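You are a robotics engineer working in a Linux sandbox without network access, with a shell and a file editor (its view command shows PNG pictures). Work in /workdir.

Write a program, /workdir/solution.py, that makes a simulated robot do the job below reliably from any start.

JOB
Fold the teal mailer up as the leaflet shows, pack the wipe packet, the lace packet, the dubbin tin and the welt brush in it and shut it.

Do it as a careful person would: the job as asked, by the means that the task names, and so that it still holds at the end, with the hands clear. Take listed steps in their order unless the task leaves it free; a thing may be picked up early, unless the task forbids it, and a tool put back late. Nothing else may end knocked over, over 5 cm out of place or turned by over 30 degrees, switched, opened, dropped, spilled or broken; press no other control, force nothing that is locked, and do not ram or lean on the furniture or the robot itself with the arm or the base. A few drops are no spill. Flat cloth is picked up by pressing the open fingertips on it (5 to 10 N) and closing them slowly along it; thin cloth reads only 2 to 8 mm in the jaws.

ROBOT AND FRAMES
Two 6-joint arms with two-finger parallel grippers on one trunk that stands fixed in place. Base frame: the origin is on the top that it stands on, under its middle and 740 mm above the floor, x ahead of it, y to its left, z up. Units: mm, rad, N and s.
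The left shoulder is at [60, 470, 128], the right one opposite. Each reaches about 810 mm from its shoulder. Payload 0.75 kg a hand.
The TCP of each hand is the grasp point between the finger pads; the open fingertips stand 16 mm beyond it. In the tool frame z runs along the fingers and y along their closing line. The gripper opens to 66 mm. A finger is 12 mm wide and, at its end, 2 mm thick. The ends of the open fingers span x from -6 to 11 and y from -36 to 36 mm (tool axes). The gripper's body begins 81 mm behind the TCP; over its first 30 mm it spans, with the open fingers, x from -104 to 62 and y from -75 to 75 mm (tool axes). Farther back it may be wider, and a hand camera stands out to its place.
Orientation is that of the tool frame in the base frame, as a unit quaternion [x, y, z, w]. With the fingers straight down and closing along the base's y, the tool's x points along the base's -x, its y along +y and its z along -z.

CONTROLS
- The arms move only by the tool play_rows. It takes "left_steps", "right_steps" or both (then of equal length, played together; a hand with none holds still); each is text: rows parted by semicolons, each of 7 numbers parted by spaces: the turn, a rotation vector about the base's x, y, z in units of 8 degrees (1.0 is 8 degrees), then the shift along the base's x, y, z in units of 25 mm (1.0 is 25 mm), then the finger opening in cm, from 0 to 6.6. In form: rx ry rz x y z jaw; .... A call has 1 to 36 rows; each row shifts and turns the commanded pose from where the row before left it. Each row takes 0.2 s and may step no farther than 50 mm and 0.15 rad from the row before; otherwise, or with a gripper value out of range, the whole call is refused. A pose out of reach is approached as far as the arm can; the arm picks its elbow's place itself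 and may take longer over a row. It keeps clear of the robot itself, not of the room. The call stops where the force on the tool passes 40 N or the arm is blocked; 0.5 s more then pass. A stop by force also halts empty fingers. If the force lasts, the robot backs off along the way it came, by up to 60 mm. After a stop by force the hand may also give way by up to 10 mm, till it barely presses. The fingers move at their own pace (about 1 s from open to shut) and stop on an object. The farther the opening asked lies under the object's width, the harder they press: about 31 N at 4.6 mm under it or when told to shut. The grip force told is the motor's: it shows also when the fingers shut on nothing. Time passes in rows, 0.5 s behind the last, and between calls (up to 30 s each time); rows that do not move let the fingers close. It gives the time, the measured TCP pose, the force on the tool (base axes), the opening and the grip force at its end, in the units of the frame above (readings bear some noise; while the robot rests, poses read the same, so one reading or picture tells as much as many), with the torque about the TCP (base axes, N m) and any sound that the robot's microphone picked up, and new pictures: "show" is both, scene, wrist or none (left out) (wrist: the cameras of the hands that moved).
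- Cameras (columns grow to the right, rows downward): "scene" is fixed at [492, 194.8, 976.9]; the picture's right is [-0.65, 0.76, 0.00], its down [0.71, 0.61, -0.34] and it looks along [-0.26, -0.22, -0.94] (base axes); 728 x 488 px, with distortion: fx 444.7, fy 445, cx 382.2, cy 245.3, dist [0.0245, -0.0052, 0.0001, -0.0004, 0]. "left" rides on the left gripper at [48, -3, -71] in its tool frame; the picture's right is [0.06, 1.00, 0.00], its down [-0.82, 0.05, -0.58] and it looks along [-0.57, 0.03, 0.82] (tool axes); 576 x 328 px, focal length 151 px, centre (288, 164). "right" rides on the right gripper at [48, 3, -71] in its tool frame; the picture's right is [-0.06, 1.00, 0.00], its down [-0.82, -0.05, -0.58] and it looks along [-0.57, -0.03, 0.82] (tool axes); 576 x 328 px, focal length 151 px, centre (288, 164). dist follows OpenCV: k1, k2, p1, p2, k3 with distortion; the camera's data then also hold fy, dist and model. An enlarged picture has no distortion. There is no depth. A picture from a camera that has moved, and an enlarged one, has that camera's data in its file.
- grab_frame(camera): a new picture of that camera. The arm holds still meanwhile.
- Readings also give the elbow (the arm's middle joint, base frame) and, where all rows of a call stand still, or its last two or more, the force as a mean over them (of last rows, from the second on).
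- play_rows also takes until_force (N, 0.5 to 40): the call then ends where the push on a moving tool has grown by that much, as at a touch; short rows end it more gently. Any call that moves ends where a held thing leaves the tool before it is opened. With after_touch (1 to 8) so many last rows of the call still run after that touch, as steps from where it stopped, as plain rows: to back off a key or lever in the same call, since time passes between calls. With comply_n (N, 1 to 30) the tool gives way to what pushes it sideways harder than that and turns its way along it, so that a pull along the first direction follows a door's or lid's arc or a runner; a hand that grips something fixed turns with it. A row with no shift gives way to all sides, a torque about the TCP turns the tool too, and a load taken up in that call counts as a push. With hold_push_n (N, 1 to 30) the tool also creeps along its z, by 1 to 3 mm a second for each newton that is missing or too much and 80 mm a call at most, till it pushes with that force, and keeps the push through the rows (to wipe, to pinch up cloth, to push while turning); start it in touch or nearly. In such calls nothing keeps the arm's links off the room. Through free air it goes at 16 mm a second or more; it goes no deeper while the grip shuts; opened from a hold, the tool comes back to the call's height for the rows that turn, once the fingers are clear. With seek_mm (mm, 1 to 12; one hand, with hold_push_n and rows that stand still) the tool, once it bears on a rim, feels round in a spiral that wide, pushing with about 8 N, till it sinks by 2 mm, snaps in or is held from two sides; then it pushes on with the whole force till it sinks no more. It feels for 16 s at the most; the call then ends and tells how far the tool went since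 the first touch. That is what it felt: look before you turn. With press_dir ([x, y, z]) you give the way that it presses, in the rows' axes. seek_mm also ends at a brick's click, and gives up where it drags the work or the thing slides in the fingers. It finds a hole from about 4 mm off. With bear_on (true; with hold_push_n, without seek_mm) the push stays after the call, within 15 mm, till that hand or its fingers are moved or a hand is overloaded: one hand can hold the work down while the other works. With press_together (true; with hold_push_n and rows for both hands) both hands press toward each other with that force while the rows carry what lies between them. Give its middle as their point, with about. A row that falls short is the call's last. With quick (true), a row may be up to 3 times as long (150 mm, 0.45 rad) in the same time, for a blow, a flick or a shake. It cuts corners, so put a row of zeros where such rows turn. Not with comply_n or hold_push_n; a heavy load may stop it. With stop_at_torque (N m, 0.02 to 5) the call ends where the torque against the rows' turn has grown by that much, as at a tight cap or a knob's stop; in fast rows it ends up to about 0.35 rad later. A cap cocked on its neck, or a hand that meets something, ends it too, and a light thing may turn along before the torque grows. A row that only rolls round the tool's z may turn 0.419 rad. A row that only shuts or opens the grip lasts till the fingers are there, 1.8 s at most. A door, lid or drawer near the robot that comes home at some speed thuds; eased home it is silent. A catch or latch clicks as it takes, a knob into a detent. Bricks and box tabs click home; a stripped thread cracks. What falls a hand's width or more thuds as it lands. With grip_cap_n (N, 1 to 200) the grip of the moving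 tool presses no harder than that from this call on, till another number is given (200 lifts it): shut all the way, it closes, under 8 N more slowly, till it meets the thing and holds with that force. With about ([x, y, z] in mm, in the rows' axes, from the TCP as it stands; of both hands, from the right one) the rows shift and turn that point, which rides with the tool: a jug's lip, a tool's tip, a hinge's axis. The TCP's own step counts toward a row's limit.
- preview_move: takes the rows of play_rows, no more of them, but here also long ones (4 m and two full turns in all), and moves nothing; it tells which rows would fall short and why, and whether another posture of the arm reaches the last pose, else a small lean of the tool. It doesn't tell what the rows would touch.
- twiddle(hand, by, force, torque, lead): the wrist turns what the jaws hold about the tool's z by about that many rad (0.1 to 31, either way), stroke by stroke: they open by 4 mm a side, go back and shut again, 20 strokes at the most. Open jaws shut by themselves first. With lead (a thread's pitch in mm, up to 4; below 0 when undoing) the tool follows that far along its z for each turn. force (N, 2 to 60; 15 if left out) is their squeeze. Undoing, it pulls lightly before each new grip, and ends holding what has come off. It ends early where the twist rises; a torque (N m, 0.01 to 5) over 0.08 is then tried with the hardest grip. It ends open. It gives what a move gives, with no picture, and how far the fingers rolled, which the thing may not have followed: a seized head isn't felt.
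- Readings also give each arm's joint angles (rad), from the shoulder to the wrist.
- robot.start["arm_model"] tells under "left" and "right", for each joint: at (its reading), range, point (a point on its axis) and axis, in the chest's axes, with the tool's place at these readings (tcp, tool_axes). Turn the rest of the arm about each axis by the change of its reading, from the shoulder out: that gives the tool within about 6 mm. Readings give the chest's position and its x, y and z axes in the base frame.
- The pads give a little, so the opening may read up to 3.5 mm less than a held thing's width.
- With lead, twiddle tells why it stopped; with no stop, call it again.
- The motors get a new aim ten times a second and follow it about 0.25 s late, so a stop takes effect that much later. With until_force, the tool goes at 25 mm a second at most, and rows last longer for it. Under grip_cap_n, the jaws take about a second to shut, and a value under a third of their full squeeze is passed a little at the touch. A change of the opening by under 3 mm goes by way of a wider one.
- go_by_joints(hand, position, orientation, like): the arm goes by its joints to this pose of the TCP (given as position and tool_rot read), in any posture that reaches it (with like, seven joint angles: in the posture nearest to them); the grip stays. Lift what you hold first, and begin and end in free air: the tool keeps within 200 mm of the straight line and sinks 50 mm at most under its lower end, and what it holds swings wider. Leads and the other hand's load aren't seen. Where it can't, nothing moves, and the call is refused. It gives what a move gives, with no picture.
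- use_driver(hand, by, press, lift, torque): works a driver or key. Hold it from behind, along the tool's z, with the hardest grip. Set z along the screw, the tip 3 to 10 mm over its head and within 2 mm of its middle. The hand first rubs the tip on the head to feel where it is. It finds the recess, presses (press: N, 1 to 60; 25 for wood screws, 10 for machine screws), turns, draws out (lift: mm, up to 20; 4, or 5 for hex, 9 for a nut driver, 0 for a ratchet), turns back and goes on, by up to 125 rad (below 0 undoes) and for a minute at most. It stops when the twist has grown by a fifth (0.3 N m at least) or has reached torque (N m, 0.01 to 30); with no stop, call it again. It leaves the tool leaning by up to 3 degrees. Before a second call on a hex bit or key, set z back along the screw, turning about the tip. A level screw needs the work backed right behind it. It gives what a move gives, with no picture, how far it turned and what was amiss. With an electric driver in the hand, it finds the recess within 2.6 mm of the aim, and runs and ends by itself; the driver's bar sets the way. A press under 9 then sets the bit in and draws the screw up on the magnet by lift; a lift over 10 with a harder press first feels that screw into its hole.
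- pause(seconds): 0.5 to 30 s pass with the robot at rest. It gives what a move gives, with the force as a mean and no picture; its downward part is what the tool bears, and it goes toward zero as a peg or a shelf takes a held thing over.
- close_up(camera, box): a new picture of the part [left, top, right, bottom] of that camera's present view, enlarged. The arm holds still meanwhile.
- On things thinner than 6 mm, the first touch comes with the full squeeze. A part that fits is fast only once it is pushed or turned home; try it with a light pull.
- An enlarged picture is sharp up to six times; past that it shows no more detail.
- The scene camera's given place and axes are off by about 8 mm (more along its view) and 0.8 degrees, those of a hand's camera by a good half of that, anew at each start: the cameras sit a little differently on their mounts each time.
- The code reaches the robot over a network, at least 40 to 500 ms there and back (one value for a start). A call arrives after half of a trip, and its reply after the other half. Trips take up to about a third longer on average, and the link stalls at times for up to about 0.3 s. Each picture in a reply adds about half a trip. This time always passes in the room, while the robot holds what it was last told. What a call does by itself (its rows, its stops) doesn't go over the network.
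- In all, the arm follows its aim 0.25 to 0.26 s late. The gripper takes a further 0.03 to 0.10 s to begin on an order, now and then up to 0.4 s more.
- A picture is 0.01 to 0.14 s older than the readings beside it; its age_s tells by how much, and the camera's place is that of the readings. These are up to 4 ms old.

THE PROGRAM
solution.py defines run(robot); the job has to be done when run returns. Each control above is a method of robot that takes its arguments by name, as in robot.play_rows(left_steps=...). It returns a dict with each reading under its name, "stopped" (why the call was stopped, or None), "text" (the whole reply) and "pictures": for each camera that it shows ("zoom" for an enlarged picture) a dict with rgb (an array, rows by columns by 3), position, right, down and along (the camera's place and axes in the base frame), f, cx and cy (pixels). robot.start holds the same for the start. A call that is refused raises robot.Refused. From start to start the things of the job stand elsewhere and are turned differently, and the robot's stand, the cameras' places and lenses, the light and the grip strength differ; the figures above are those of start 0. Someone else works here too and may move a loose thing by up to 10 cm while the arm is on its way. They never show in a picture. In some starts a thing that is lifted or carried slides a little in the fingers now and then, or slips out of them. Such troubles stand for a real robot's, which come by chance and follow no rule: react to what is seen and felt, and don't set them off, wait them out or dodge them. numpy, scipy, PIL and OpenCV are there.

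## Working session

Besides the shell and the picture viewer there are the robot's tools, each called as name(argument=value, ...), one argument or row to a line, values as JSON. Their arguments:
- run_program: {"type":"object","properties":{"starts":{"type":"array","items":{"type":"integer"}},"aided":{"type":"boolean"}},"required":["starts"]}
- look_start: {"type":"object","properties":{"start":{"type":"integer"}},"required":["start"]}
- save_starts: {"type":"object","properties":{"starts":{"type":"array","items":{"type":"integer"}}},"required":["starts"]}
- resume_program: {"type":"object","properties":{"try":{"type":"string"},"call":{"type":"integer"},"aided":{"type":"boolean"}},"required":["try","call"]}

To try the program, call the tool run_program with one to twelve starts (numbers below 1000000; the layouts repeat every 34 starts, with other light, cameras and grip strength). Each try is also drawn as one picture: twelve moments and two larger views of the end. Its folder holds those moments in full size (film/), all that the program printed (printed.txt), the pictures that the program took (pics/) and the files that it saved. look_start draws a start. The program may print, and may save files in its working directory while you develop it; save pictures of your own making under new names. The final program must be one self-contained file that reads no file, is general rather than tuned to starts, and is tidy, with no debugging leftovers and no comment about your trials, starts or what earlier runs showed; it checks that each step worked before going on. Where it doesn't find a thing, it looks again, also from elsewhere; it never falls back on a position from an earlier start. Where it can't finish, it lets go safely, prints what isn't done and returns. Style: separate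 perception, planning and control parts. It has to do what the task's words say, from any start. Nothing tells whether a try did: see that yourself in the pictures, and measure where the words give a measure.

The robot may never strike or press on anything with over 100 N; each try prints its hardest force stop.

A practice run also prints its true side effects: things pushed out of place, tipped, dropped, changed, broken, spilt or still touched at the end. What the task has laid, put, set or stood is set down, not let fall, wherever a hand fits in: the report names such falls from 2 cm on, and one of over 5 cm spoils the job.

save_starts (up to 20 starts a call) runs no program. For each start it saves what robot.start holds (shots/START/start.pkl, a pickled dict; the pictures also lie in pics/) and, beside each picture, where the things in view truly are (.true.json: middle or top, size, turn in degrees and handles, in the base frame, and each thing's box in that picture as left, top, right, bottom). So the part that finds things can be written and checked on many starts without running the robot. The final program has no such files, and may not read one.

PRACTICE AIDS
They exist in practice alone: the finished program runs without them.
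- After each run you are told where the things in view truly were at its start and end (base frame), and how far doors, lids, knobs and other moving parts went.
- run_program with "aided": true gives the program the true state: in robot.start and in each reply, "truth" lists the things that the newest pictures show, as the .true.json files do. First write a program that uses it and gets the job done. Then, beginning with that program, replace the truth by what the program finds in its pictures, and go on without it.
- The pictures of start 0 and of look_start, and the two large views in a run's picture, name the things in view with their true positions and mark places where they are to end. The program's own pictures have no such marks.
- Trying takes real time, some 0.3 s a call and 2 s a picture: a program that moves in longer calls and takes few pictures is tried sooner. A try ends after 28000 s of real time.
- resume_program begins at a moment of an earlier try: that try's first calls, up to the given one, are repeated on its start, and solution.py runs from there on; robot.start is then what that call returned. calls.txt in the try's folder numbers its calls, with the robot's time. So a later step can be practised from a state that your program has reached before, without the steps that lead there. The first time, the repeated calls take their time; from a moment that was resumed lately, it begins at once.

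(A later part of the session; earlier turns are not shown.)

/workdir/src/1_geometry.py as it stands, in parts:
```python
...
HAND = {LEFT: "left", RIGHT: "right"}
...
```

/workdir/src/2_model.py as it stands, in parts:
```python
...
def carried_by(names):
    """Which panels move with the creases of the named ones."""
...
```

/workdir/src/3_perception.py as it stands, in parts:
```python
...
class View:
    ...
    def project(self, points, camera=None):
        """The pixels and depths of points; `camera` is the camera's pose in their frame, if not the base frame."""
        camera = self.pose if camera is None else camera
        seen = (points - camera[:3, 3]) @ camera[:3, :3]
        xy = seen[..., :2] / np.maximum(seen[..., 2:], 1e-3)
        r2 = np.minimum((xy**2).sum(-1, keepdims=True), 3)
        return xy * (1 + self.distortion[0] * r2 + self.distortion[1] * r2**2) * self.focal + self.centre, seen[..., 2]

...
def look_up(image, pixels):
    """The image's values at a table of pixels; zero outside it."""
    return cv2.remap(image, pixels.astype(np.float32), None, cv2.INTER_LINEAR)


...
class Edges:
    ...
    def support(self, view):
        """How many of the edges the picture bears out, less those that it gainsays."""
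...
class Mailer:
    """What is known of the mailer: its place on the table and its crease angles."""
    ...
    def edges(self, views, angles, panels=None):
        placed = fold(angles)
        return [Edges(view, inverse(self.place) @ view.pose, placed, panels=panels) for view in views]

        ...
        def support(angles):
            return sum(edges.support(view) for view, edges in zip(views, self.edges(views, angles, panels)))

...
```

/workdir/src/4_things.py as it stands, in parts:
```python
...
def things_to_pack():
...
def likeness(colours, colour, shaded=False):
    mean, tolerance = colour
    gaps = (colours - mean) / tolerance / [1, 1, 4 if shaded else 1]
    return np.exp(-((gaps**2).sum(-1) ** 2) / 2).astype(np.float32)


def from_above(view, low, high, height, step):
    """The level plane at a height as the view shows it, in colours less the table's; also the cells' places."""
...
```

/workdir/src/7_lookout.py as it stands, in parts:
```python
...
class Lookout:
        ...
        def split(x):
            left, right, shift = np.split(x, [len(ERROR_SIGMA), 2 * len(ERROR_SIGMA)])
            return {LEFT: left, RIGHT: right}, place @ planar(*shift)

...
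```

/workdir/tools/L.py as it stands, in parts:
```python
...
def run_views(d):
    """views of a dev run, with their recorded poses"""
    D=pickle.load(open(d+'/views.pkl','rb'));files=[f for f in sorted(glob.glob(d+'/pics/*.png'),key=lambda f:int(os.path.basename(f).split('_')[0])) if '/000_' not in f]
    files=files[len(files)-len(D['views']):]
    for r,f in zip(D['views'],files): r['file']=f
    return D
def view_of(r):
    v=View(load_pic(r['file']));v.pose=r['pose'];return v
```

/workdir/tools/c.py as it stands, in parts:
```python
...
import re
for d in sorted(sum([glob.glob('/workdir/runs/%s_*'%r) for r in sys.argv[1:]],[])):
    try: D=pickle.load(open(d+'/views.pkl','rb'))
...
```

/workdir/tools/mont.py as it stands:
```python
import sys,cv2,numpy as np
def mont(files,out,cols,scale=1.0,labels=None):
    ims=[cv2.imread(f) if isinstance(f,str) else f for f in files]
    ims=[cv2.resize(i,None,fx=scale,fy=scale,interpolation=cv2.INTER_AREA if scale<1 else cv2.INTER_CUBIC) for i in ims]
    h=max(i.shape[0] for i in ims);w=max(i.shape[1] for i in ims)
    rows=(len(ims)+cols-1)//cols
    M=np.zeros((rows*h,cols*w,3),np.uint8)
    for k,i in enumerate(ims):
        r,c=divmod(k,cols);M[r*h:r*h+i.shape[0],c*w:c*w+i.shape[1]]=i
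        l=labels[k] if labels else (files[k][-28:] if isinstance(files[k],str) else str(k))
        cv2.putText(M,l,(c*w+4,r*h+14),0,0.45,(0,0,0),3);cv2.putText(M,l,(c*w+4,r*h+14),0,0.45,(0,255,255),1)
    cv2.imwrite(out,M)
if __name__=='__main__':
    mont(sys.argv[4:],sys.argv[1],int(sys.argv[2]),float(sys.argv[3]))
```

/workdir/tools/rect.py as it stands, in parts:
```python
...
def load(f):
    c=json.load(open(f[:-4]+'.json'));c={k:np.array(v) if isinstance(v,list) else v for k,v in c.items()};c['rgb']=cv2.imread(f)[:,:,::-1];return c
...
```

```bash
cd /workdir && for d in runs/071_*; do echo == $d; grep -E "LOOK" $d/log.txt | tail -8 | cut -c1-220; done | head -120
```

```text
== runs/071_start1
 LOOK39 #534 (171 -0 0) err(-5.7 -0.2 0.2) agree 0.87 lid=-0/0 tuck=0/0 wing+=0/0 bear-=82/90 wing-=0/1 cpu1
 LOOK40 #542 (171 0 0) err(-6.7 0.2 0.2) agree 0.78 bear-=82/90 cpu1
 LOOK41 #559 (170 1 -0) err(-6.5 0.0 -0.2) agree 0.88 lid=1/1 tuck=54/55 wing+=-0/0 bear-=82/90 wing-=-0/1 cpu1
 LOOK42 #562 (171 1 -0) err(-6.4 0.0 -0.3) agree 0.87 lid=1/1 tuck=54/55 wing+=-1/0 bear-=82/90 wing-=-0/1 cpu1
 LOOK43 #577 (169 -1 -0) err(-5.9 -0.9 -0.1) agree 0.88 lid=47/27 tuck=56/55 top+=81/88 inner+=99/91 wing+=91/87 bear-=83/90 top-=82/88 inner-=99/91 wing-=89/87 cpu1
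 LOOK44 #580 (169 -1 -0) err(-5.9 -0.9 -0.1) agree 0.89 lid=47/27 tuck=56/55 top+=81/88 inner+=99/91 bear-=82/90 top-=81/88 inner-=99/91 cpu1
 LOOK45 #583 (169 -1 -0) err(-5.9 -0.9 -0.1) agree 0.89 lid=47/27 tuck=56/55 top+=81/88 inner+=99/91 wing+=90/87 bear-=82/90 top-=81/88 inner-=99/91 wing-=89/87 cpu1
 LOOK46 #623 (173 -1 -5) err(-5.9 -0.2 0.3) agree 0.85 lid=91/97 tuck=87/82 top+=81/88 inner+=99/91 bear-=82/90 top-=81/88 inner-=99/91 cpu1
== runs/071_start10
 LOOK41 #527 (170 -1 1) err(1.2 -0.7 -0.5) agree 0.88 lid=-1/-0 tuck=1/0 wing+=1/0 wing-=1/1 cpu1
 LOOK42 #533 (170 0 1) err(1.0 0.0 -0.4) agree 0.68 cpu1
 LOOK43 #549 (170 0 -0) err(1.7 -1.0 -0.1) agree 0.88 lid=0/1 tuck=54/56 wing+=0/0 wing-=0/1 cpu1
 LOOK44 #552 (170 0 -0) err(1.8 -1.0 -0.1) agree 0.88 lid=0/1 tuck=54/56 wing+=-0/0 wing-=0/1 cpu1
 LOOK45 #567 (169 -1 -1) err(1.6 -1.0 0.1) agree 0.92 lid=48/26 tuck=57/56 top+=81/89 inner+=99/91 wing+=88/88 top-=81/88 inner-=99/91 wing-=88/88 cpu1
 LOOK46 #570 (169 -1 -1) err(1.6 -0.9 0.1) agree 0.92 lid=48/26 tuck=57/56 top+=81/89 inner+=99/91 top-=81/88 inner-=99/91 cpu1
 LOOK47 #573 (169 -1 -1) err(1.6 -0.8 0.1) agree 0.91 lid=48/26 tuck=57/56 top+=81/89 inner+=99/91 wing+=88/88 top-=81/88 inner-=99/91 wing-=88/88 cpu1
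 LOOK48 #612 (178 3 -10) err(1.1 -1.2 -0.0) agree 0.90 lid=90/96 tuck=90/83 top+=81/89 inner+=99/91 top-=81/88 inner-=99/91 cpu1
== runs/071_start12
 LOOK39 #508 (172 -1 -0) err(3.1 2.0 0.9) agree 0.69 lid=-1/0 tuck=-0/-1 wing+=-0/0 wing-=1/1 cpu1
 LOOK40 #518 (172 -0 0) err(3.5 1.9 1.0) agree 0.68 cpu1
 LOOK41 #535 (171 0 -0) err(3.3 2.1 0.8) agree 0.82 lid=-1/1 tuck=60/58 wing+=-1/0 wing-=-0/1 cpu1
 LOOK42 #538 (171 0 -0) err(3.3 2.1 0.8) agree 0.82 lid=-1/1 tuck=59/58 wing+=-1/0 wing-=-0/1 cpu1
 LOOK43 #556 (171 -1 -0) err(3.7 1.8 0.9) agree 0.68 lid=49/25 tuck=58/58 top+=81/89 inner+=99/90 wing+=89/88 top-=81/89 inner-=99/90 wing-=88/87 cpu2
 LOOK44 #562 (171 -1 -0) err(3.5 1.9 0.8) agree 0.78 lid=49/25 tuck=59/58 top+=81/89 inner+=99/90 top-=81/89 inner-=99/90 cpu2
 LOOK45 #568 (171 -1 -0) err(3.6 1.9 0.8) agree 0.79 lid=49/25 tuck=59/58 top+=81/89 inner+=99/90 wing+=88/88 top-=81/89 inner-=99/90 wing-=88/87 cpu2
 LOOK46 #605 (173 -1 -3) err(3.5 1.5 0.7) agree 0.82 lid=92/95 tuck=87/83 top+=81/89 inner+=99/90 top-=81/89 inner-=99/90 cpu1
== runs/071_start14
 LOOK40 #537 (172 -1 -0) err(-5.9 1.3 -0.2) agree 0.71 lid=0/-0 tuck=0/0 wing+=-0/0 wing-=1/1 cpu1
 LOOK41 #547 (172 0 0) err(-6.0 2.1 0.0) agree 0.64 cpu1
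 LOOK42 #563 (173 1 -0) err(-5.8 1.4 -0.2) agree 0.69 lid=2/1 tuck=54/57 wing+=-1/0 wing-=0/1 cpu1
 LOOK43 #569 (172 1 -0) err(-6.8 1.3 -0.2) agree 0.77 lid=1/1 tuck=54/57 wing+=-1/0 wing-=-0/1 cpu2
 LOOK44 #587 (164 -4 1) err(-5.0 0.5 -0.4) agree 0.76 lid=51/26 tuck=53/52 top+=81/89 inner+=99/90 wing+=88/88 top-=81/89 inner-=99/90 wing-=89/88 cpu2
 LOOK45 #590 (164 -4 1) err(-5.2 0.6 -0.4) agree 0.78 lid=50/51 tuck=53/52 top+=81/89 inner+=99/90 top-=81/89 inner-=99/90 cpu1
 LOOK46 #593 (164 -4 1) err(-5.2 0.6 -0.4) agree 0.77 lid=50/51 tuck=53/52 top+=81/89 inner+=99/90 wing+=88/88 top-=81/89 inner-=99/90 wing-=89/88 cpu1
 LOOK47 #632 (168 -1 -3) err(-7.9 -0.9 0.2) agree 0.78 lid=90/96 tuck=90/83 top+=81/89 inner+=99/90 top-=81/89 inner-=99/91 cpu2
== runs/071_start15
 LOOK41 #535 (174 1 1) err(-1.7 0.6 0.5) agree 0.77 lid=0/0 tuck=0/0 wing+=-0/0 wing-=1/1 cpu1
 LOOK42 #545 (174 1 1) err(-1.5 0.4 0.6) agree 0.78 cpu1
 LOOK43 #562 (174 3 0) err(-2.0 0.7 0.3) agree 0.74 lid=1/1 tuck=56/58 wing+=-0/0 wing-=-0/1 cpu1
 LOOK44 #565 (174 3 0) err(-2.0 0.7 0.3) agree 0.84 lid=1/1 tuck=56/58 wing+=-0/0 wing-=-0/1 cpu1
 LOOK45 #581 (172 4 0) err(-1.3 -0.3 0.5) agree 0.79 lid=50/26 tuck=58/57 top+=81/88 inner+=99/91 wing+=88/88 top-=81/88 inner-=99/91 wing-=90/88 cpu2
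 LOOK46 #584 (172 4 0) err(-1.3 -0.4 0.5) agree 0.81 lid=49/50 tuck=58/57 top+=81/88 inner+=99/91 top-=81/88 inner-=99/91 cpu1
 LOOK47 #587 (172 4 0) err(-1.2 -0.4 0.5) agree 0.81 lid=50/50 tuck=58/57 top+=81/88 inner+=99/91 wing+=88/88 top-=81/88 inner-=99/91 wing-=90/88 cpu1
 LOOK48 #623 (167 1 -3) err(-1.7 0.4 -0.0) agree 0.65 lid=92/96 tuck=87/82 top+=81/88 inner+=99/91 top-=81/88 inner-=99/91 cpu2
== runs/071_start17
 LOOK40 #592 (173 -1 0) err(-3.1 -2.5 0.2) agree 0.70 lid=-0/-0 tuck=0/0 wing+=0/0 wing-=1/1 cpu1
 LOOK41 #605 (173 0 0) err(-3.4 -2.9 0.2) agree 0.59 cpu2
 LOOK42 #619 (173 0 0) err(-2.3 -2.9 0.2) agree 0.72 lid=1/0 tuck=55/58 wing+=-0/0 wing-=1/1 cpu1
 LOOK43 #622 (173 0 0) err(-2.3 -2.9 0.2) agree 0.73 lid=1/0 tuck=55/58 wing+=-0/0 wing-=1/1 cpu1
 LOOK44 #640 (169 0 0) err(-2.1 -3.0 0.0) agree 0.75 lid=50/50 tuck=57/56 top+=81/88 inner+=99/91 wing+=89/88 top-=81/88 inner-=99/91 wing-=88/88 cpu3
 LOOK45 #643 (169 0 0) err(-2.1 -2.9 0.0) agree 0.75 lid=50/50 tuck=57/56 top+=81/88 inner+=99/91 top-=81/88 inner-=99/91 cpu1
 LOOK46 #646 (169 -0 0) err(-1.9 -3.0 0.1) agree 0.75 lid=50/50 tuck=57/56 top+=81/88 inner+=99/91 wing+=89/88 top-=81/88 inner-=99/91 wing-=88/88 cpu1
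 LOOK47 #679 (178 3 -6) err(-2.3 -3.1 0.2) agree 0.82 lid=92/94 tuck=87/84 top+=81/88 inner+=99/91 top-=81/88 inner-=99/91 cpu1
== runs/071_start3
 LOOK43 #593 (173 1 0) err(-0.4 -1.4 0.1) agree 0.82 lid=-1/-0 tuck=1/0 wing+=0/1 wing-=2/1 cpu1
 LOOK44 #602 (172 1 0) err(-0.9 -1.2 0.1) agree 0.62 cpu1
 LOOK45 #616 (171 1 -1) err(-0.9 -1.9 -0.5) agree 0.84 lid=0/1 tuck=55/58 wing+=-1/0 wing-=-0/1 cpu1
 LOOK46 #619 (171 1 -1) err(-1.0 -1.8 -0.5) agree 0.80 lid=0/1 tuck=57/58 wing+=-1/0 wing-=-0/1 cpu1
 LOOK47 #634 (168 2 0) err(-1.0 -1.0 0.3) agree 0.88 lid=49/26 tuck=57/56 top+=81/89 inner+=99/90 wing+=89/88 top-=83/89 inner-=101/90 wing-=88/88 cpu1
 LOOK48 #637 (168 2 0) err(-0.9 -1.0 0.4) agree 0.86 lid=49/26 tuck=57/56 top+=81/89 inner+=99/90 top-=83/89 inner-=101/90 cpu1
 LOOK49 #640 (168 2 0) err(-0.8 -1.0 0.4) agree 0.88 lid=49/26 tuck=57/56 top+=81/89 inner+=99/90 wing+=89/88 top-=83/89 inner-=101/90 wing-=89/88 cpu1
 LOOK50 #672 (176 6 -2) err(-0.3 -1.4 -0.5) agree 0.84 lid=90/94 tuck=91/84 top+=81/89 inner+=99/90 top-=82/89 inner-=101/90 cpu1
== runs/071_start4
 LOOK40 #532 (173 -4 -0) err(0.5 -2.7 -0.3) agree 0.82 lid=-1/0 tuck=0/-1 wing+=-0/-0 wing-=-0/1 cpu1
 LOOK41 #542 (173 -5 -0) err(1.3 -2.2 -0.4) agree 0.64 cpu1
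 LOOK42 #559 (172 -5 -1) err(1.2 -2.4 0.1) agree 0.82 lid=-1/-0 tuck=57/58 wing+=-1/-0 wing-=-1/1 cpu1
 LOOK43 #562 (172 -5 -1) err(1.3 -2.4 0.1) agree 0.82 lid=-1/-0 tuck=57/58 wing+=-1/-0 wing-=-1/1 cpu1
 LOOK44 #580 (169 -8 -2) err(0.6 -2.5 -0.1) agree 0.91 lid=49/26 tuck=58/56 top+=81/89 inner+=99/91 wing+=89/88 top-=83/88 inner-=101/91 wing-=88/88 cpu2
 LOOK45 #583 (169 -8 -2) err(0.6 -2.5 -0.1) agree 0.90 lid=49/26 tuck=58/56 top+=81/89 inner+=99/91 top-=83/88 inner-=101/91 cpu1
 LOOK46 #586 (169 -8 -2) err(0.6 -2.5 -0.2) agree 0.90 lid=49/26 tuck=58/56 top+=81/89 inner+=99/91 wing+=89/88 top-=83/88 inner-=101/91 wing-=88/88 cpu1
 LOOK47 #623 (174 -6 -7) err(1.1 -2.8 -0.0) agree 0.85 lid=91/96 tuck=90/82 top+=81/88 inner+=99/91 top-=83/88 inner-=101/91 cpu1
== runs/071_start5
 LOOK43 #588 (173 -0 -0) err(1.3 -1.2 0.9) agree 0.70 lid=1/1 tuck=54/55 top+=64/76 wing+=-0/0 wing-=-0/1 cpu1
 LOOK44 #606 (170 -1 -1) err(1.8 -0.5 0.2) agree 0.68 lid=50/26 tuck=55/55 top+=64/87 inner+=99/92 wing+=89/88 top-=81/87 inner-=99/92 wing-=88/88 cpu2
 LOOK45 #612 (169 -2 -1) err(1.5 -0.6 0.2) agree 0.78 lid=49/50 tuck=56/55 top+=64/87 inner+=99/92 top-=81/87 inner-=99/92 cpu2
 LOOK46 #618 (169 -2 -1) err(1.4 -0.6 0.2) agree 0.78 lid=49/50 tuck=56/55 top+=64/87 inner+=99/92 wing+=49/88 top-=81/87 inner-=99/92 wing-=55/88 cpu2
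 LOOK47 #638 (168 -1 -1) err(1.0 -0.6 0.9) agree 0.74 lid=42/43 tuck=55/55 top+=64/87 inner+=99/92 wing+=49/86 top-=81/87 inner-=99/92 wing-=55/87 cpu2
 LOOK48 #644 (168 -1 -1) err(1.0 -0.9 0.9) agree 0.77 lid=42/43 tuck=56/55 top+=64/87 inner+=99/92 wing+=48/86 top-=81/87 inner-=99/92 wing-=88/87 cpu2
 LOOK49 #663 (168 -1 -1) err(1.9 -0.7 0.4) agree 0.75 lid=41/42 tuck=55/55 top+=64/87 inner+=99/92 wing+=48/86 top-=81/87 inner-=99/92 cpu2
 LOOK50 #669 (168 -1 -1) err(1.8 -0.8 0.4) agree 0.72 lid=41/42 tuck=55/55 top+=64/87 inner+=99/92 wing+=47/86 top-=81/87 inner-=99/92 wing-=56/86 cpu3
== runs/071_start6
 LOOK42 #583 (171 -0 -0) err(3.3 1.6 1.0) agree 0.81 lid=0/0 tuck=-1/-1 wing+=0/0 wing-=1/1 cpu1
 LOOK43 #593 (172 -2 -0) err(4.0 3.1 0.9) agree 0.66 cpu1
 LOOK44 #609 (170 -2 -1) err(3.9 2.0 0.4) agree 0.82 lid=1/1 tuck=57/57 wing+=-0/0 wing-=0/1 cpu1
 LOOK45 #612 (170 -2 -1) err(3.9 2.0 0.4) agree 0.83 lid=1/1 tuck=57/57 wing+=-0/0 wing-=0/1 cpu1
 LOOK46 #630 (170 -3 -0) err(4.2 1.6 0.8) agree 0.88 lid=50/27 tuck=55/54 top+=81/89 inner+=99/90 wing+=89/88 top-=81/89 inner-=99/90 wing-=88/88 cpu2
 LOOK47 #633 (170 -3 -0) err(4.3 1.7 0.8) agree 0.84 lid=49/50 tuck=56/54 top+=81/89 inner+=99/90 top-=81/89 inner-=99/90 cpu1
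 LOOK48 #636 (170 -3 -0) err(4.2 1.6 0.7) agree 0.86 lid=50/50 tuck=55/54 top+=81/89 inner+=99/90 wing+=89/88 top-=81/89 inner-=99/90 wing-=88/88 cpu1
 LOOK49 #676 (171 -5 -5) err(3.4 1.8 0.8) agree 0.84 lid=92/97 tuck=87/81 bear+=84/90 top+=81/89 inner+=99/90 top-=81/88 inner-=99/91 cpu1
== runs/071_start7
 LOOK42 #602 (173 -2 0) err(-3.6 -1.0 -0.6) agree 0.51 cpu2
 LOOK43 #622 (172 -2 0) err(-3.8 -3.0 0.1) agree 0.59 lid=2/1 tuck=23/57 wing+=-1/0 wing-=0/1 cpu3
 LOOK44 #634 (173 -1 0) err(-3.3 -2.3 0.2) agree 0.61 lid=2/1 tuck=54/57 wing+=-1/0 wing-=0/1 cpu2
 LOOK45 #640 (173 -1 0) err(-3.4 -2.3 0.2) agree 0.62 lid=2/1 tuck=54/57 wing+=-1/0 wing-=0/1 cpu3
 LOOK46 #658 (171 -3 -1) err(-3.7 -1.9 -0.1) agree 0.65 lid=48/24 tuck=58/57 top+=81/87 inner+=99/92 wing+=89/87 top-=81/88 inner-=99/92 wing-=88/87 cpu2
 LOOK47 #664 (171 -3 -1) err(-3.8 -2.2 0.0) agree 0.74 lid=48/24 tuck=59/57 top+=81/87 inner+=99/92 top-=81/88 inner-=99/92 cpu2
 LOOK48 #670 (171 -3 -1) err(-3.8 -2.2 0.1) agree 0.74 lid=48/48 tuck=59/57 top+=81/87 inner+=99/92 wing+=88/87 top-=81/88 inner-=99/92 wing-=88/87 cpu2
 LOOK49 #712 (169 -3 -8) err(-3.1 -2.5 0.2) agree 0.68 lid=92/96 tuck=87/83 top+=81/87 inner+=99/92 top-=81/87 inner-=99/93 cpu2
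== runs/071_start9
 LOOK40 #562 (173 2 -0) err(1.9 -2.0 -1.1) agree 0.85 lid=-0/-0 tuck=-1/-1 wing+=-0/1 wing-=-0/1 cpu1
 LOOK41 #572 (173 2 -0) err(2.0 -2.3 -1.3) agree 0.75 cpu1
 LOOK42 #589 (172 2 -1) err(2.1 -2.2 -0.9) agree 0.86 lid=1/1 tuck=53/56 wing+=-1/1 wing-=-0/1 cpu1
 LOOK43 #592 (172 2 -1) err(2.2 -2.2 -0.9) agree 0.86 lid=1/1 tuck=52/56 wing+=-1/1 wing-=-0/1 cpu1
 LOOK44 #607 (169 2 -0) err(1.7 -2.4 -0.4) agree 0.89 lid=48/24 tuck=57/56 top+=82/88 inner+=101/91 wing+=88/87 top-=82/88 inner-=100/91 wing-=88/87 cpu1
 LOOK45 #610 (169 2 -0) err(1.7 -2.4 -0.4) agree 0.91 lid=48/24 tuck=57/56 top+=82/88 inner+=100/91 top-=82/88 inner-=100/91 cpu1
 LOOK46 #613 (169 2 -0) err(1.8 -2.4 -0.4) agree 0.90 lid=48/24 tuck=57/56 top+=82/88 inner+=100/91 wing+=88/87 top-=82/88 inner-=100/91 wing-=88/87 cpu1
 LOOK47 #650 (173 3 -4) err(2.1 -2.2 -0.8) agree 0.85 lid=91/98 tuck=87/81 top+=82/88 inner+=100/91 top-=82/88 inner-=100/92 cpu1
```

```bash
cd /workdir && tools/sl 071 10 11; sed -n 380,395p runs/071_start10/calls.txt | cut -c1-260
```

```text
STEP 11 roll the right side in #349 t645
 LOOK32 #352 (229 -1 1) err(2.1 -1.0 -0.3) agree 0.90 bear-=91/85 outer-=48/46 top-=46/41 inner-=0/8
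 grasp:1500 #357 l(1 93 31) e(1 -2 1) F(-1 -1 -2) w36 | (227 0 2) 1  outer-=46
 grasp:1501 #358 l(3 91 33) e(3 -4 3) F(2 -2 -0) w8 | (227 -5 2) 1 
 roll_second_:1760 #359 l(3 91 33) e(3 -4 3) F(1 -2 21) w8
 LOOK33 #362 (230 -5 1) err(2.7 0.2 -0.3) agree 0.77 inner-=0/7
 roll_side:1734 #366 r(-0 -182 52) e(-0 -0 -0) F(-4 -0 2) w66 | (227 -5 2) 1 1
  STOP stopped in row 32 (right hand): the held thing left the tool; the comm
  STOP stopped (right hand): the held thing left the tool; the commanded pose
 roll_side:1735 #369 r(2 -90 28) e(2 1 7) F(3 3 2) w20 | (228 -4 2) 1  bear-=89 inner-=76 outer-=89 top-=88
 squeeze_side:1716 #370 r(1 -90 26) e(1 5 6) F(-2 -1 3) w23 | (227 -5 2) 1 
 squeeze_side:1717 #371 r(3 -93 26) e(3 2 6) F(-1 -2 6) w8 | (228 -3 2) 1  inner-=111 top-=69
 seat_tabs:1724 #372 r(2 -93 25) e(2 2 5) F(2 4 30) w8
  HEARD click, click
 seat_tabs:1728 #377 r(1 -94 26) e(1 1 6) F(-1 -4 -2) w8 | (227 -4 3) 1 1 inner-=100 top-=80
 roll_side:1741 #378 r(1 -94 27) e(1 1 7) F(1 1 0) w27 | (227 -4 2) 1 
 roll_side:1742 #379 r(2 -95 89) e(2 0 -1) F(1 0 -3) w27
 LOOK34 #386 (231 -14 1) err(2.9 -1.0 -0.5) agree 0.85 back=84/84 outer-=91/90 top-=81/80 inner-=99/100
380 709.0 s play_rows
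381 710.5 s play_rows
382 711.8 s play_rows
383 713.9 s play_rows
384 714.3 s close_up
385 714.9 s close_up
386 715.4 s close_up
387 717.4 s close_up
388 717.9 s close_up
389 718.5 s close_up
390 722.3 s play_rows
391 723.6 s play_rows
392 725.9 s play_rows
393 727.6 s play_rows
394 728.7 s play_rows
395 730.5 s go_by_joints
```

```bash
cd /workdir && cat tools/L.py && cat build.py mk && ls runs/071_start5 | head -40 && ls runs | sed 's/_start.*//' | sort -u | tail -8; df -h /workdir | tail -1
```

```text
"""from L import * : the program's parts + helpers for offline tests"""
import sys,json,pickle,glob,time,os
sys.path[:0]=['/workdir','/workdir/tools']
for _f in sorted(glob.glob('/workdir/src/*.py')): exec(compile(open(_f).read(),_f,'exec'))
from mont import mont
np.set_printoptions(precision=1,suppress=True,linewidth=200)
def shot(n): return pickle.load(open(f'/workdir/shots/{n}/start.pkl','rb'))
def shot_truth(n):
    T={}
    for f in glob.glob(f'/workdir/shots/{n}/pics/*.true.json'): T.update({t['name']:t for t in json.load(open(f))['things']})
    return T
def load_pic(png):
    d=json.load(open(png[:-4]+'.json'));d['rgb']=cv2.imread(png)[...,::-1].copy();return d
def run_views(d):
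    """views of a dev run, with their recorded poses"""
    D=pickle.load(open(d+'/views.pkl','rb'));files=[f for f in sorted(glob.glob(d+'/pics/*.png'),key=lambda f:int(os.path.basename(f).split('_')[0])) if '/000_' not in f]
    files=files[len(files)-len(D['views']):]
    for r,f in zip(D['views'],files): r['file']=f
    return D
def view_of(r):
    v=View(load_pic(r['file']));v.pose=r['pose'];return v
"""build.py [extra files]: src/*.py (+ extra dev files) -> solution.py"""
import sys,glob
def source(extra=()): return '\n\n'.join(open(f).read().strip('\n')+'\n' for f in sorted(glob.glob('/workdir/src/*.py'))+list(extra))
if __name__=='__main__': open('/workdir/solution.py','w').write(source(sys.argv[1:]))
#!/bin/sh
cd /workdir && python3 build.py dev/hooks.py dev/e.py && python3 -m py_compile solution.py && rm -rf __pycache__
calls.txt
film
film.png
log.txt
pics
printed.txt
solution.py
state0.pkl
state1.pkl
state10.pkl
state11.pkl
state12.pkl
state13.pkl
state14.pkl
state15.pkl
state16.pkl
state17.pkl
state18.pkl
state2.pkl
state3.pkl
state4.pkl
state5.pkl
state6.pkl
state7.pkl
state8.pkl
state9.pkl
views.pkl
064
065
066
067
068
069
070
071
/dev/vda        252G  4.8G   77G   6% /
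```

```bash
cd /workdir/tools && cat > t_look.py <<'E'
from L import *
d='/workdir/runs/'+sys.argv[1];D=run_views(d);k=int(sys.argv[2])
rec=D['looks'][k];nxt=D['looks'][k+1] if k+1<len(D['looks']) else rec
views=[view_of(r) for r in D['views'][rec['first']:rec['last']]]
m=Mailer(nxt['place']);m.angles=dict(nxt['angles'])
for a in sys.argv[4:]:
    n,v=a.split('=');m.angles[n]=float(v)
name=sys.argv[3]
for ang in list(range(0,100,8)):
    A=dict(m.angles,**{name:ang});E=m.edges(views,A,carried_by([name]))
    print(ang,[f"{e.support(v):.0f}/{len(e.panel)}" for v,e in zip(views,E)])
files=[]
for i,v in enumerate(views[-3:]):
    im=cv2.imread(D['views'][rec['last']-3+i]['file'])
    e=m.edges([v],m.angles)[0]
    for p in e.pixel: cv2.circle(im,(int(p[0]),int(p[1])),1,(0,0,255),-1)
    cv2.imwrite(f'/tmp/lk{i}.png',im);files.append(f'/tmp/lk{i}.png')
os.system('python3 mont.py /tmp/lk.png 2 0.9 '+' '.join(files))
E
python3 t_look.py 071_start5 46 wing+
```

```text
0 ['-22/36', '-11/25', '-32/38', '-10/36', '-10/23', '-32/38']
8 ['-16/35', '-11/22', '-30/38', '-12/35', '-11/22', '-24/38']
16 ['-16/35', '-8/22', '26/26', '-12/35', '-6/14', '26/26']
24 ['-21/30', '-8/22', '26/26', '-8/20', '-6/13', '26/26']
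32 ['-16/30', '-6/17', '26/26', '1/18', '-6/11', '26/26']
40 ['-6/29', '-4/13', '26/26', '10/16', '0/0', '26/26']
48 ['6/26', '-4/13', '26/26', '13/13', '0/0', '26/26']
56 ['-1/17', '-4/13', '26/26', '4/4', '0/0', '26/26']
64 ['-4/13', '1/13', '26/26', '0/0', '0/0', '26/26']
72 ['-2/13', '5/11', '26/26', '0/0', '0/0', '26/26']
80 ['-0/13', '1/4', '26/26', '0/0', '0/0', '26/26']
88 ['12/13', '0/0', '26/26', '0/0', '0/0', '26/26']
96 ['6/13', '0/0', '26/26', '0/0', '0/0', '26/26']
```

View /tmp/lk.png

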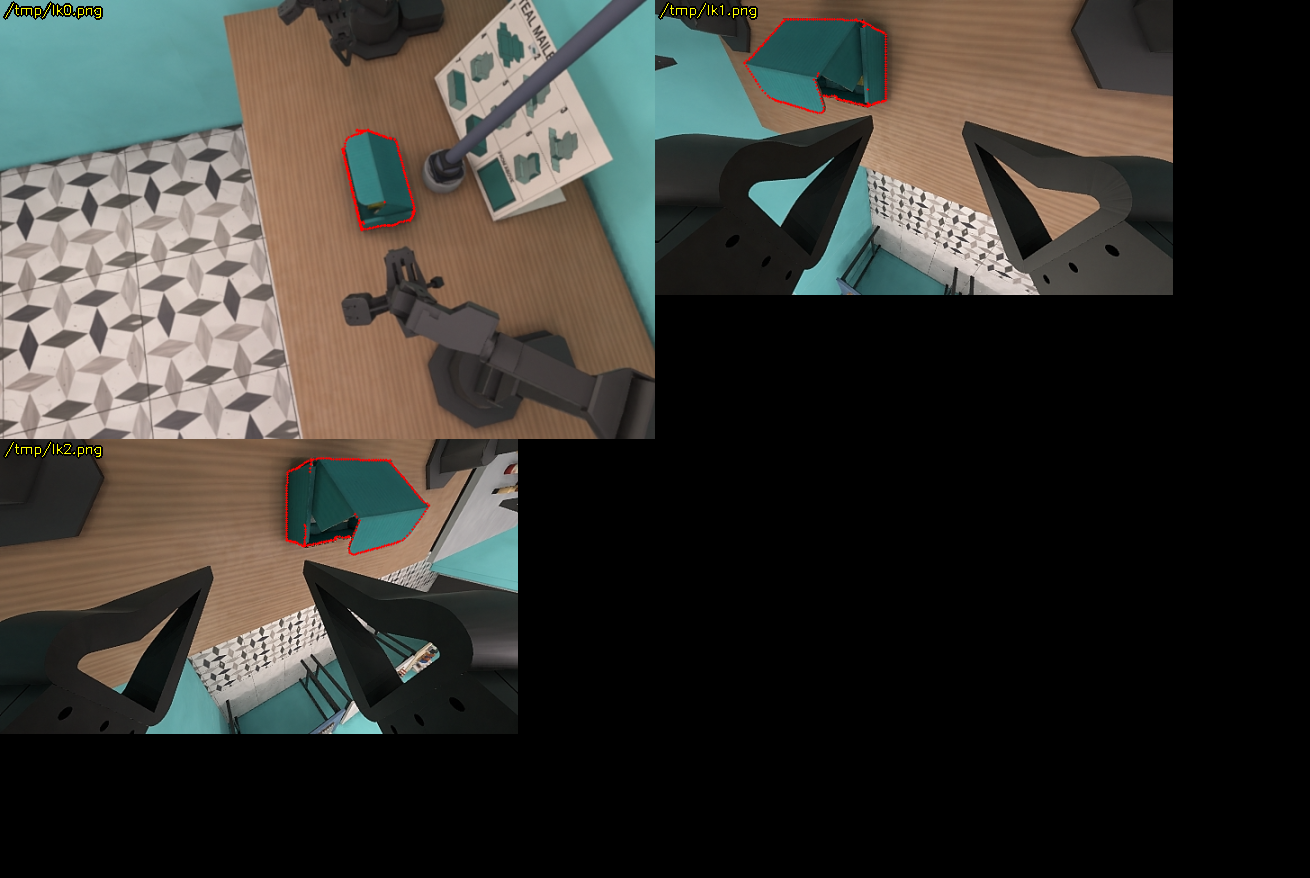

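```bash
cd /workdir/tools && cat > t_wing.py <<'E'
from L import *
for d in sorted(glob.glob('/workdir/runs/071_*')):
    D=run_views(d);L=D['looks']
    for k,rec in enumerate(L[:-1]):
        names=[n for dd in rec['doubts'] for n in dd[0]]
        nxt=L[k+1]
        if 'wing+' in names and nxt['angles']['lid']>35:
            views=[view_of(r) for r in D['views'][rec['first']:rec['first']+3]]
            m=Mailer(nxt['place']);m.angles=dict(nxt['angles']);m.angles.update({'wing+':88,'wing-':88})
            s=f"{d[-7:]} {k} n{rec['last']-rec['first']}"
            for name in ('wing+','wing-'):
                sc={a:sum(e.support(v) for v,e in zip(views,m.edges(views,dict(m.angles,**{name:a}),carried_by([name])))) for a in (0,11,22,33,44,55,88)}
                s+=f"  {name} margin {sc[88]-max(v for a,v in sc.items() if a<80):.0f}"
            print(s)
E
python3 t_wing.py; cd ..; for d in runs/071_*; do python3 - $d <<'E'
import pickle,sys,numpy as np
D=pickle.load(open(sys.argv[1]+'/views.pkl','rb'))
print(sys.argv[1][-7:],[k for k,r in enumerate(D['looks']) if r['last']-r['first']>3])
E
done
```

```text
_start1 43 n3  wing+ margin 39  wing- margin 40
_start1 45 n3  wing+ margin 37  wing- margin 44
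start10 45 n3  wing+ margin 16  wing- margin 30
start10 47 n3  wing+ margin 20  wing- margin 30
start12 43 n6  wing+ margin 32  wing- margin 46
start12 45 n6  wing+ margin 34  wing- margin 48
start14 44 n6  wing+ margin 42  wing- margin 40
start14 46 n3  wing+ margin 41  wing- margin 42
start15 45 n6  wing+ margin 48  wing- margin 32
start15 47 n3  wing+ margin 47  wing- margin 33
start17 44 n6  wing+ margin 40  wing- margin 42
start17 46 n3  wing+ margin 36  wing- margin 42
_start3 47 n3  wing+ margin 40  wing- margin 36
_start3 49 n3  wing+ margin 40  wing- margin 36
_start4 44 n6  wing+ margin 30  wing- margin 38
_start4 46 n3  wing+ margin 33  wing- margin 42
_start5 44 n6  wing+ margin 14  wing- margin 12
_start5 46 n6  wing+ margin 14  wing- margin 12
_start5 48 n6  wing+ margin 18  wing- margin 26
_start6 46 n6  wing+ margin 13  wing- margin 18
_start6 48 n3  wing+ margin 16  wing- margin 36
_start7 46 n6  wing+ margin 36  wing- margin 44
_start7 48 n6  wing+ margin 35  wing- margin 44
_start9 44 n3  wing+ margin 40  wing- margin 44
_start9 46 n3  wing+ margin 39  wing- margin 41
_start1 [22]
start10 [23]
start12 [43, 44, 45]
start14 [43, 44, 47]
start15 [45, 48]
start17 [23, 24, 25, 26, 27, 41, 44]
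_start3 []
_start4 [24, 25, 26, 44]
_start5 [44, 45, 46, 47, 48, 49, 50]
_start6 [46]
_start7 [41, 42, 43, 44, 45, 46, 47, 48, 49]
_start9 []
```

```bash
cd /workdir && grep -E "LOOK|^STEP" runs/071_start5/log.txt | sed -n 28,62p | cut -c1-200; grep -E "LOOK" runs/071_start17/log.txt | sed -n 20,30p | cut -c1-200
```

```text
STEP 8 crease the left side #245 t374
 LOOK19 #248 (217 5 3) err(1.1 0.4 0.5) agree 0.96 outer+=1/0 top+=-0/0 inner+=0/-0 cpu1
 LOOK20 #275 (217 4 6) err(1.3 0.1 0.6) agree 0.97 outer+=47/46 top+=36/38 inner+=10/10 cpu1
STEP 9 raise the back wall and roll the left side in #275 t420
 LOOK21 #278 (217 4 6) err(1.4 0.1 0.5) agree 0.97 back=0/0 outer+=47/46 top+=37/38 inner+=10/10 cpu2
 LOOK22 #292 (342 -4 1) err(1.9 1.3 0.8) agree 0.92 cpu1
 LOOK23 #296 (342 -3 1) err(1.9 1.7 0.8) agree 0.73 back=0/0 cpu1
 LOOK24 #309 (346 -2 3) err(1.3 -0.1 0.4) agree 0.77 back=72/71 cpu1
 LOOK25 #313 (346 -2 3) err(1.3 0.2 0.4) agree 0.68 back=90/90 cpu1
 LOOK26 #317 (346 -2 3) err(1.3 0.3 0.4) agree 0.68 back=89/89 cpu1
 LOOK27 #321 (346 -2 3) err(1.3 0.1 0.4) agree 0.70 back=88/87 cpu1
 LOOK28 #340 (346 -3 3) err(2.0 0.6 0.7) agree 0.89 back=84/87 outer+=86/90 top+=81/79 inner+=99/100 cpu2
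STEP 10 crease the right side #340 t504
 LOOK29 #343 (346 -3 3) err(2.1 0.6 0.7) agree 0.89 outer-=2/1 top-=-1/0 inner-=-1/0 cpu1
 LOOK30 #361 (229 -0 0) err(1.4 -1.1 0.1) agree 0.94 cpu1
 LOOK31 #386 (228 -1 0) err(1.8 -1.0 0.3) agree 0.93 outer-=49/47 top-=37/40 inner-=2/2 cpu1
STEP 11 roll the right side in #386 t565
 LOOK32 #389 (228 -1 0) err(1.8 -1.0 0.3) agree 0.90 outer+=85/90 outer-=48/47 top-=37/40 inner-=2/2 cpu1
 LOOK33 #399 (228 -2 0) err(1.7 -0.8 0.1) agree 0.64 outer+=84/90 cpu1
 LOOK34 #423 (227 -2 0) err(1.9 -1.1 0.1) agree 0.85 back=84/83 outer-=91/90 top-=81/79 inner-=99/100 cpu1
STEP 12 pack the wipe packet #423 t617
 LOOK35 #426 (227 -2 0) err(1.8 -1.1 0.0) agree 0.85 cpu1
 LOOK36 #444 (175 -2 0) err(1.6 -1.1 0.0) agree 0.73 cpu1
STEP 13 pack the lace packet #483 t686
 LOOK37 #486 (175 -2 0) err(2.2 -1.1 0.1) agree 0.82 cpu1
STEP 14 pack the dubbin tin #508 t717
 LOOK38 #511 (175 -2 0) err(1.6 -0.9 0.0) agree 0.78 top+=70/76 cpu1
STEP 15 pack the welt brush #533 t745
 LOOK39 #536 (175 -2 0) err(2.0 -1.0 0.0) agree 0.72 top+=68/76 cpu1
STEP 16 fold the tuck flap #555 t772
 LOOK40 #558 (175 -2 0) err(1.9 -1.0 0.0) agree 0.73 lid=0/0 tuck=0/0 top+=66/76 wing+=1/0 wing-=1/1 cpu1
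 LOOK41 #568 (176 -1 -0) err(2.7 1.0 0.8) agree 0.65 top+=65/76 inner+=99/104 cpu1
 LOOK42 #585 (173 -0 -0) err(1.2 -1.2 0.9) agree 0.71 lid=1/1 tuck=54/55 top+=64/76 wing+=0/0 wing-=-0/1 cpu1
STEP 17 fold the wings in #585 t809
 LOOK43 #588 (173 -0 -0) err(1.3 -1.2 0.9) agree 0.70 lid=1/1 tuck=54/55 top+=64/76 wing+=-0/0 wing-=-0/1 cpu1
 LOOK19 #254 (209 -6 3) err(-2.3 -2.6 -0.3) agree 0.91 outer+=0/0 top+=-0/0 inner+=1/-0 cpu1
 LOOK20 #280 (212 -7 5) err(-2.2 -2.1 0.0) agree 0.78 outer+=52/45 top+=41/45 inner+=1/2 cpu2
 LOOK21 #283 (212 -7 5) err(-2.1 -2.0 0.0) agree 0.80 back=0/-0 outer+=52/45 top+=41/45 inner+=0/2 cpu2
 LOOK22 #301 (334 -5 0) err(-2.2 -2.4 0.2) agree 0.75 outer+=53/45 cpu0
 LOOK23 #308 (334 -5 0) err(-2.3 -2.5 0.2) agree 0.59 back=-0/0 outer+=53/45 top+=40/45 cpu3
 LOOK24 #324 (340 -3 3) err(-2.3 -3.0 -0.5) agree 0.43 back=71/72 outer+=52/45 top+=39/45 cpu3
 LOOK25 #331 (339 -3 4) err(-3.0 -2.8 -0.3) agree 0.44 back=90/90 outer+=52/45 top+=38/45 cpu3
 LOOK26 #338 (339 -2 4) err(-2.0 -2.5 -0.3) agree 0.51 back=89/89 top+=38/45 cpu2
 LOOK27 #345 (339 -2 4) err(-2.3 -2.4 -0.1) agree 0.54 back=88/89 cpu2
 LOOK28 #371 (337 -5 4) err(-2.7 -3.0 0.3) agree 0.88 back=83/89 outer+=88/90 top+=81/80 inner+=99/99 cpu2
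 LOOK29 #374 (337 -5 4) err(-2.6 -3.0 0.3) agree 0.88 back=83/89 outer-=1/0 top-=-1/0 inner-=-0/0 cpu2
```

```bash
cd /workdir/tools && cat > t_spot.py <<'E'
from L import *
d='/workdir/runs/'+sys.argv[1];D=run_views(d);name=sys.argv[2];thing=[t for t in things_to_pack() if name in t.name][0]
S=pickle.load(open(d+'/state2.pkl','rb'));tiles=[]
for i in map(int,sys.argv[3:]):
    r=D['views'][i];v=view_of(r);v.table=S['lens'][HAND.get(r['side'],'scene')]['table']
    t=r['truth'][thing.name];c=np.array(t['centre'])
    col,cells=from_above(v,c[:2]-90,c[:2]+90,c[2]+thing.size[2]/2,0.75)
    rgb=look_up(v.image,v.project(cells)[0])
    pl=likeness(col,thing.colour);tr=likeness(col,thing.trim or thing.colour)
    n=len(col)//2;print(i,'centre colour',np.round(col[n-8:n+8,n-8:n+8].mean((0,1)),2).tolist(),'rgb',rgb[n-8:n+8,n-8:n+8].mean((0,1)),'table',np.round(v.table,2).tolist())
    tiles.append(np.vstack([rgb[...,::-1],np.dstack([tr,pl,pl*0])*255]))
cv2.imwrite('/tmp/sp.png',np.hstack(tiles))
E
python3 t_spot.py 071_start17 lace 18 19 22 28 31 37
```

```text
18 centre colour [-0.14000000059604645, 0.019999999552965164, -0.1599999964237213] rgb [150.5 127.5  91.3] table [0.3100000023841858, -0.30000001192092896, 4.829999923706055]
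19 centre colour [-0.2800000011920929, -0.3499999940395355, 0.3499999940395355] rgb [225.2 216.9 109.4] table [0.3100000023841858, -0.3100000023841858, 4.889999866485596]
22 centre colour [-0.20000000298023224, -0.47999998927116394, 0.3499999940395355] rgb [230.9 206.   89.7] table [0.3100000023841858, -0.3100000023841858, 4.889999866485596]
28 centre colour [-0.1899999976158142, -0.25, 0.41999998688697815] rgb [223.8 196.6 109.7] table [0.3100000023841858, -0.3100000023841858, 4.889999866485596]
31 centre colour [-0.18000000715255737, -0.38999998569488525, 0.36000001430511475] rgb [224.7 195.2  93.3] table [0.3100000023841858, -0.3100000023841858, 4.889999866485596]
37 centre colour [-0.11999999731779099, -0.49000000953674316, 0.3400000035762787] rgb [216.3 177.4  76.3] table [0.3100000023841858, -0.3100000023841858, 4.889999866485596][ WARN:0@0.685] global loadsave.cpp:1063 imwrite_ Unsupported depth image for selected encoder is fallbacked to CV_8U.
```

View /tmp/sp.png

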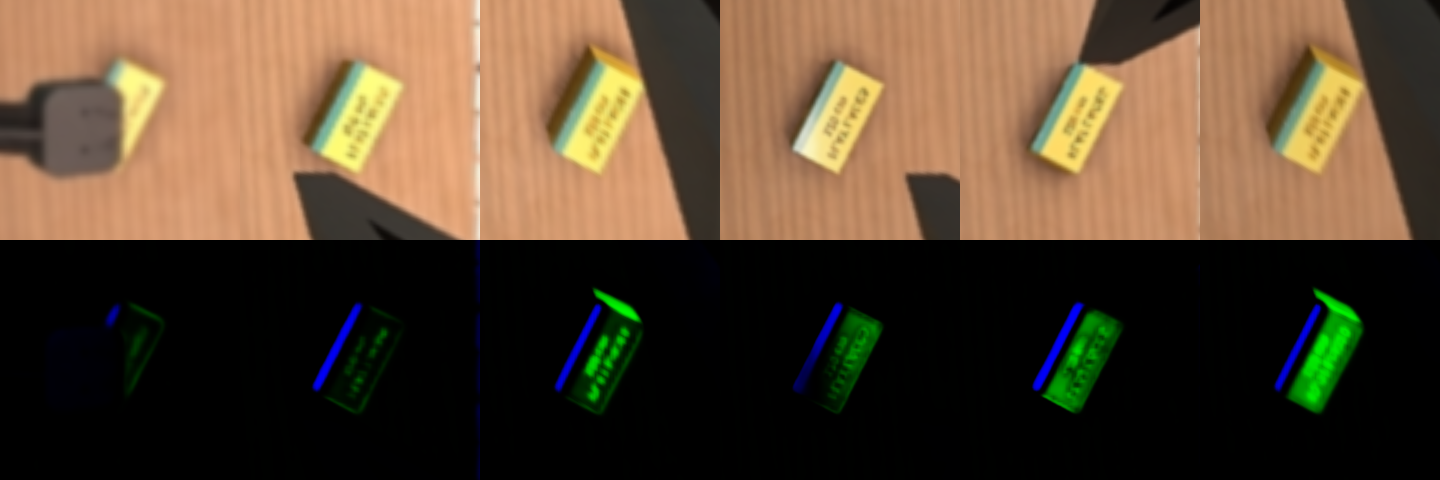

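save_starts(
  starts=[100,101,102,103,104,105,106,107,108,109,110,111,112,113,114,115,116,117,118,119],
)

```text
shots/100: start.pkl, pics/000_scene.true.json, pics/000_right.true.json, pics/000_left.true.json
shots/101: start.pkl, pics/000_scene.true.json, pics/000_right.true.json, pics/000_left.true.json
shots/102: start.pkl, pics/000_scene.true.json, pics/000_right.true.json, pics/000_left.true.json
shots/103: start.pkl, pics/000_scene.true.json, pics/000_right.true.json, pics/000_left.true.json
shots/104: start.pkl, pics/000_scene.true.json, pics/000_right.true.json, pics/000_left.true.json
shots/105: start.pkl, pics/000_scene.true.json, pics/000_right.true.json, pics/000_left.true.json
shots/106: start.pkl, pics/000_scene.true.json, pics/000_right.true.json, pics/000_left.true.json
shots/107: start.pkl, pics/000_scene.true.json, pics/000_right.true.json, pics/000_left.true.json
shots/108: start.pkl, pics/000_scene.true.json, pics/000_right.true.json, pics/000_left.true.json
shots/109: start.pkl, pics/000_scene.true.json, pics/000_right.true.json, pics/000_left.true.json
shots/110: start.pkl, pics/000_scene.true.json, pics/000_right.true.json, pics/000_left.true.json
shots/111: start.pkl, pics/000_scene.true.json, pics/000_right.true.json, pics/000_left.true.json
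shots/112: start.pkl, pics/000_scene.true.json, pics/000_right.true.json, pics/000_left.true.json
shots/113: start.pkl, pics/000_scene.true.json, pics/000_right.true.json, pics/000_left.true.json
shots/114: start.pkl, pics/000_scene.true.json, pics/000_right.true.json, pics/000_left.true.json
shots/115: start.pkl, pics/000_scene.true.json, pics/000_right.true.json, pics/000_left.true.json
shots/116: start.pkl, pics/000_scene.true.json, pics/000_right.true.json, pics/000_left.true.json
shots/117: start.pkl, pics/000_scene.true.json, pics/000_right.true.json, pics/000_left.true.json
shots/118: start.pkl, pics/000_scene.true.json, pics/000_right.true.json, pics/000_left.true.json
shots/119: start.pkl, pics/000_scene.true.json, pics/000_right.true.json, pics/000_left.true.json
```

save_starts(
  starts=[120,121,122,123,124,125,126,127,128,129,130,131,132,133,134,135,136,137,138,139],
)

```text
shots/120: start.pkl, pics/000_scene.true.json, pics/000_right.true.json, pics/000_left.true.json
shots/121: start.pkl, pics/000_scene.true.json, pics/000_right.true.json, pics/000_left.true.json
shots/122: start.pkl, pics/000_scene.true.json, pics/000_right.true.json, pics/000_left.true.json
shots/123: start.pkl, pics/000_scene.true.json, pics/000_right.true.json, pics/000_left.true.json
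shots/124: start.pkl, pics/000_scene.true.json, pics/000_right.true.json, pics/000_left.true.json
shots/125: start.pkl, pics/000_scene.true.json, pics/000_right.true.json, pics/000_left.true.json
shots/126: start.pkl, pics/000_scene.true.json, pics/000_right.true.json, pics/000_left.true.json
shots/127: start.pkl, pics/000_scene.true.json, pics/000_right.true.json, pics/000_left.true.json
shots/128: start.pkl, pics/000_scene.true.json, pics/000_right.true.json, pics/000_left.true.json
shots/129: start.pkl, pics/000_scene.true.json, pics/000_right.true.json, pics/000_left.true.json
shots/130: start.pkl, pics/000_scene.true.json, pics/000_right.true.json, pics/000_left.true.json
shots/131: start.pkl, pics/000_scene.true.json, pics/000_right.true.json, pics/000_left.true.json
shots/132: start.pkl, pics/000_scene.true.json, pics/000_right.true.json, pics/000_left.true.json
shots/133: start.pkl, pics/000_scene.true.json, pics/000_right.true.json, pics/000_left.true.json
shots/134: start.pkl, pics/000_scene.true.json, pics/000_right.true.json, pics/000_left.true.json
shots/135: start.pkl, pics/000_scene.true.json, pics/000_right.true.json, pics/000_left.true.json
shots/136: start.pkl, pics/000_scene.true.json, pics/000_right.true.json, pics/000_left.true.json
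shots/137: start.pkl, pics/000_scene.true.json, pics/000_right.true.json, pics/000_left.true.json
shots/138: start.pkl, pics/000_scene.true.json, pics/000_right.true.json, pics/000_left.true.json
shots/139: start.pkl, pics/000_scene.true.json, pics/000_right.true.json, pics/000_left.true.json
```

save_starts(
  starts=[140,141,142,143,144,145,146,147,148,149,150,151,152,153,154,155,156,157,158,159],
)

```text
shots/140: start.pkl, pics/000_scene.true.json, pics/000_right.true.json, pics/000_left.true.json
shots/141: start.pkl, pics/000_scene.true.json, pics/000_right.true.json, pics/000_left.true.json
shots/142: start.pkl, pics/000_scene.true.json, pics/000_right.true.json, pics/000_left.true.json
shots/143: start.pkl, pics/000_scene.true.json, pics/000_right.true.json, pics/000_left.true.json
shots/144: start.pkl, pics/000_scene.true.json, pics/000_right.true.json, pics/000_left.true.json
shots/145: start.pkl, pics/000_scene.true.json, pics/000_right.true.json, pics/000_left.true.json
shots/146: start.pkl, pics/000_scene.true.json, pics/000_right.true.json, pics/000_left.true.json
shots/147: start.pkl, pics/000_scene.true.json, pics/000_right.true.json, pics/000_left.true.json
shots/148: start.pkl, pics/000_scene.true.json, pics/000_right.true.json, pics/000_left.true.json
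shots/149: start.pkl, pics/000_scene.true.json, pics/000_right.true.json, pics/000_left.true.json
shots/150: start.pkl, pics/000_scene.true.json, pics/000_right.true.json, pics/000_left.true.json
shots/151: start.pkl, pics/000_scene.true.json, pics/000_right.true.json, pics/000_left.true.json
shots/152: start.pkl, pics/000_scene.true.json, pics/000_right.true.json, pics/000_left.true.json
shots/153: start.pkl, pics/000_scene.true.json, pics/000_right.true.json, pics/000_left.true.json
shots/154: start.pkl, pics/000_scene.true.json, pics/000_right.true.json, pics/000_left.true.json
shots/155: start.pkl, pics/000_scene.true.json, pics/000_right.true.json, pics/000_left.true.json
shots/156: start.pkl, pics/000_scene.true.json, pics/000_right.true.json, pics/000_left.true.json
shots/157: start.pkl, pics/000_scene.true.json, pics/000_right.true.json, pics/000_left.true.json
shots/158: start.pkl, pics/000_scene.true.json, pics/000_right.true.json, pics/000_left.true.json
shots/159: start.pkl, pics/000_scene.true.json, pics/000_right.true.json, pics/000_left.true.json
```

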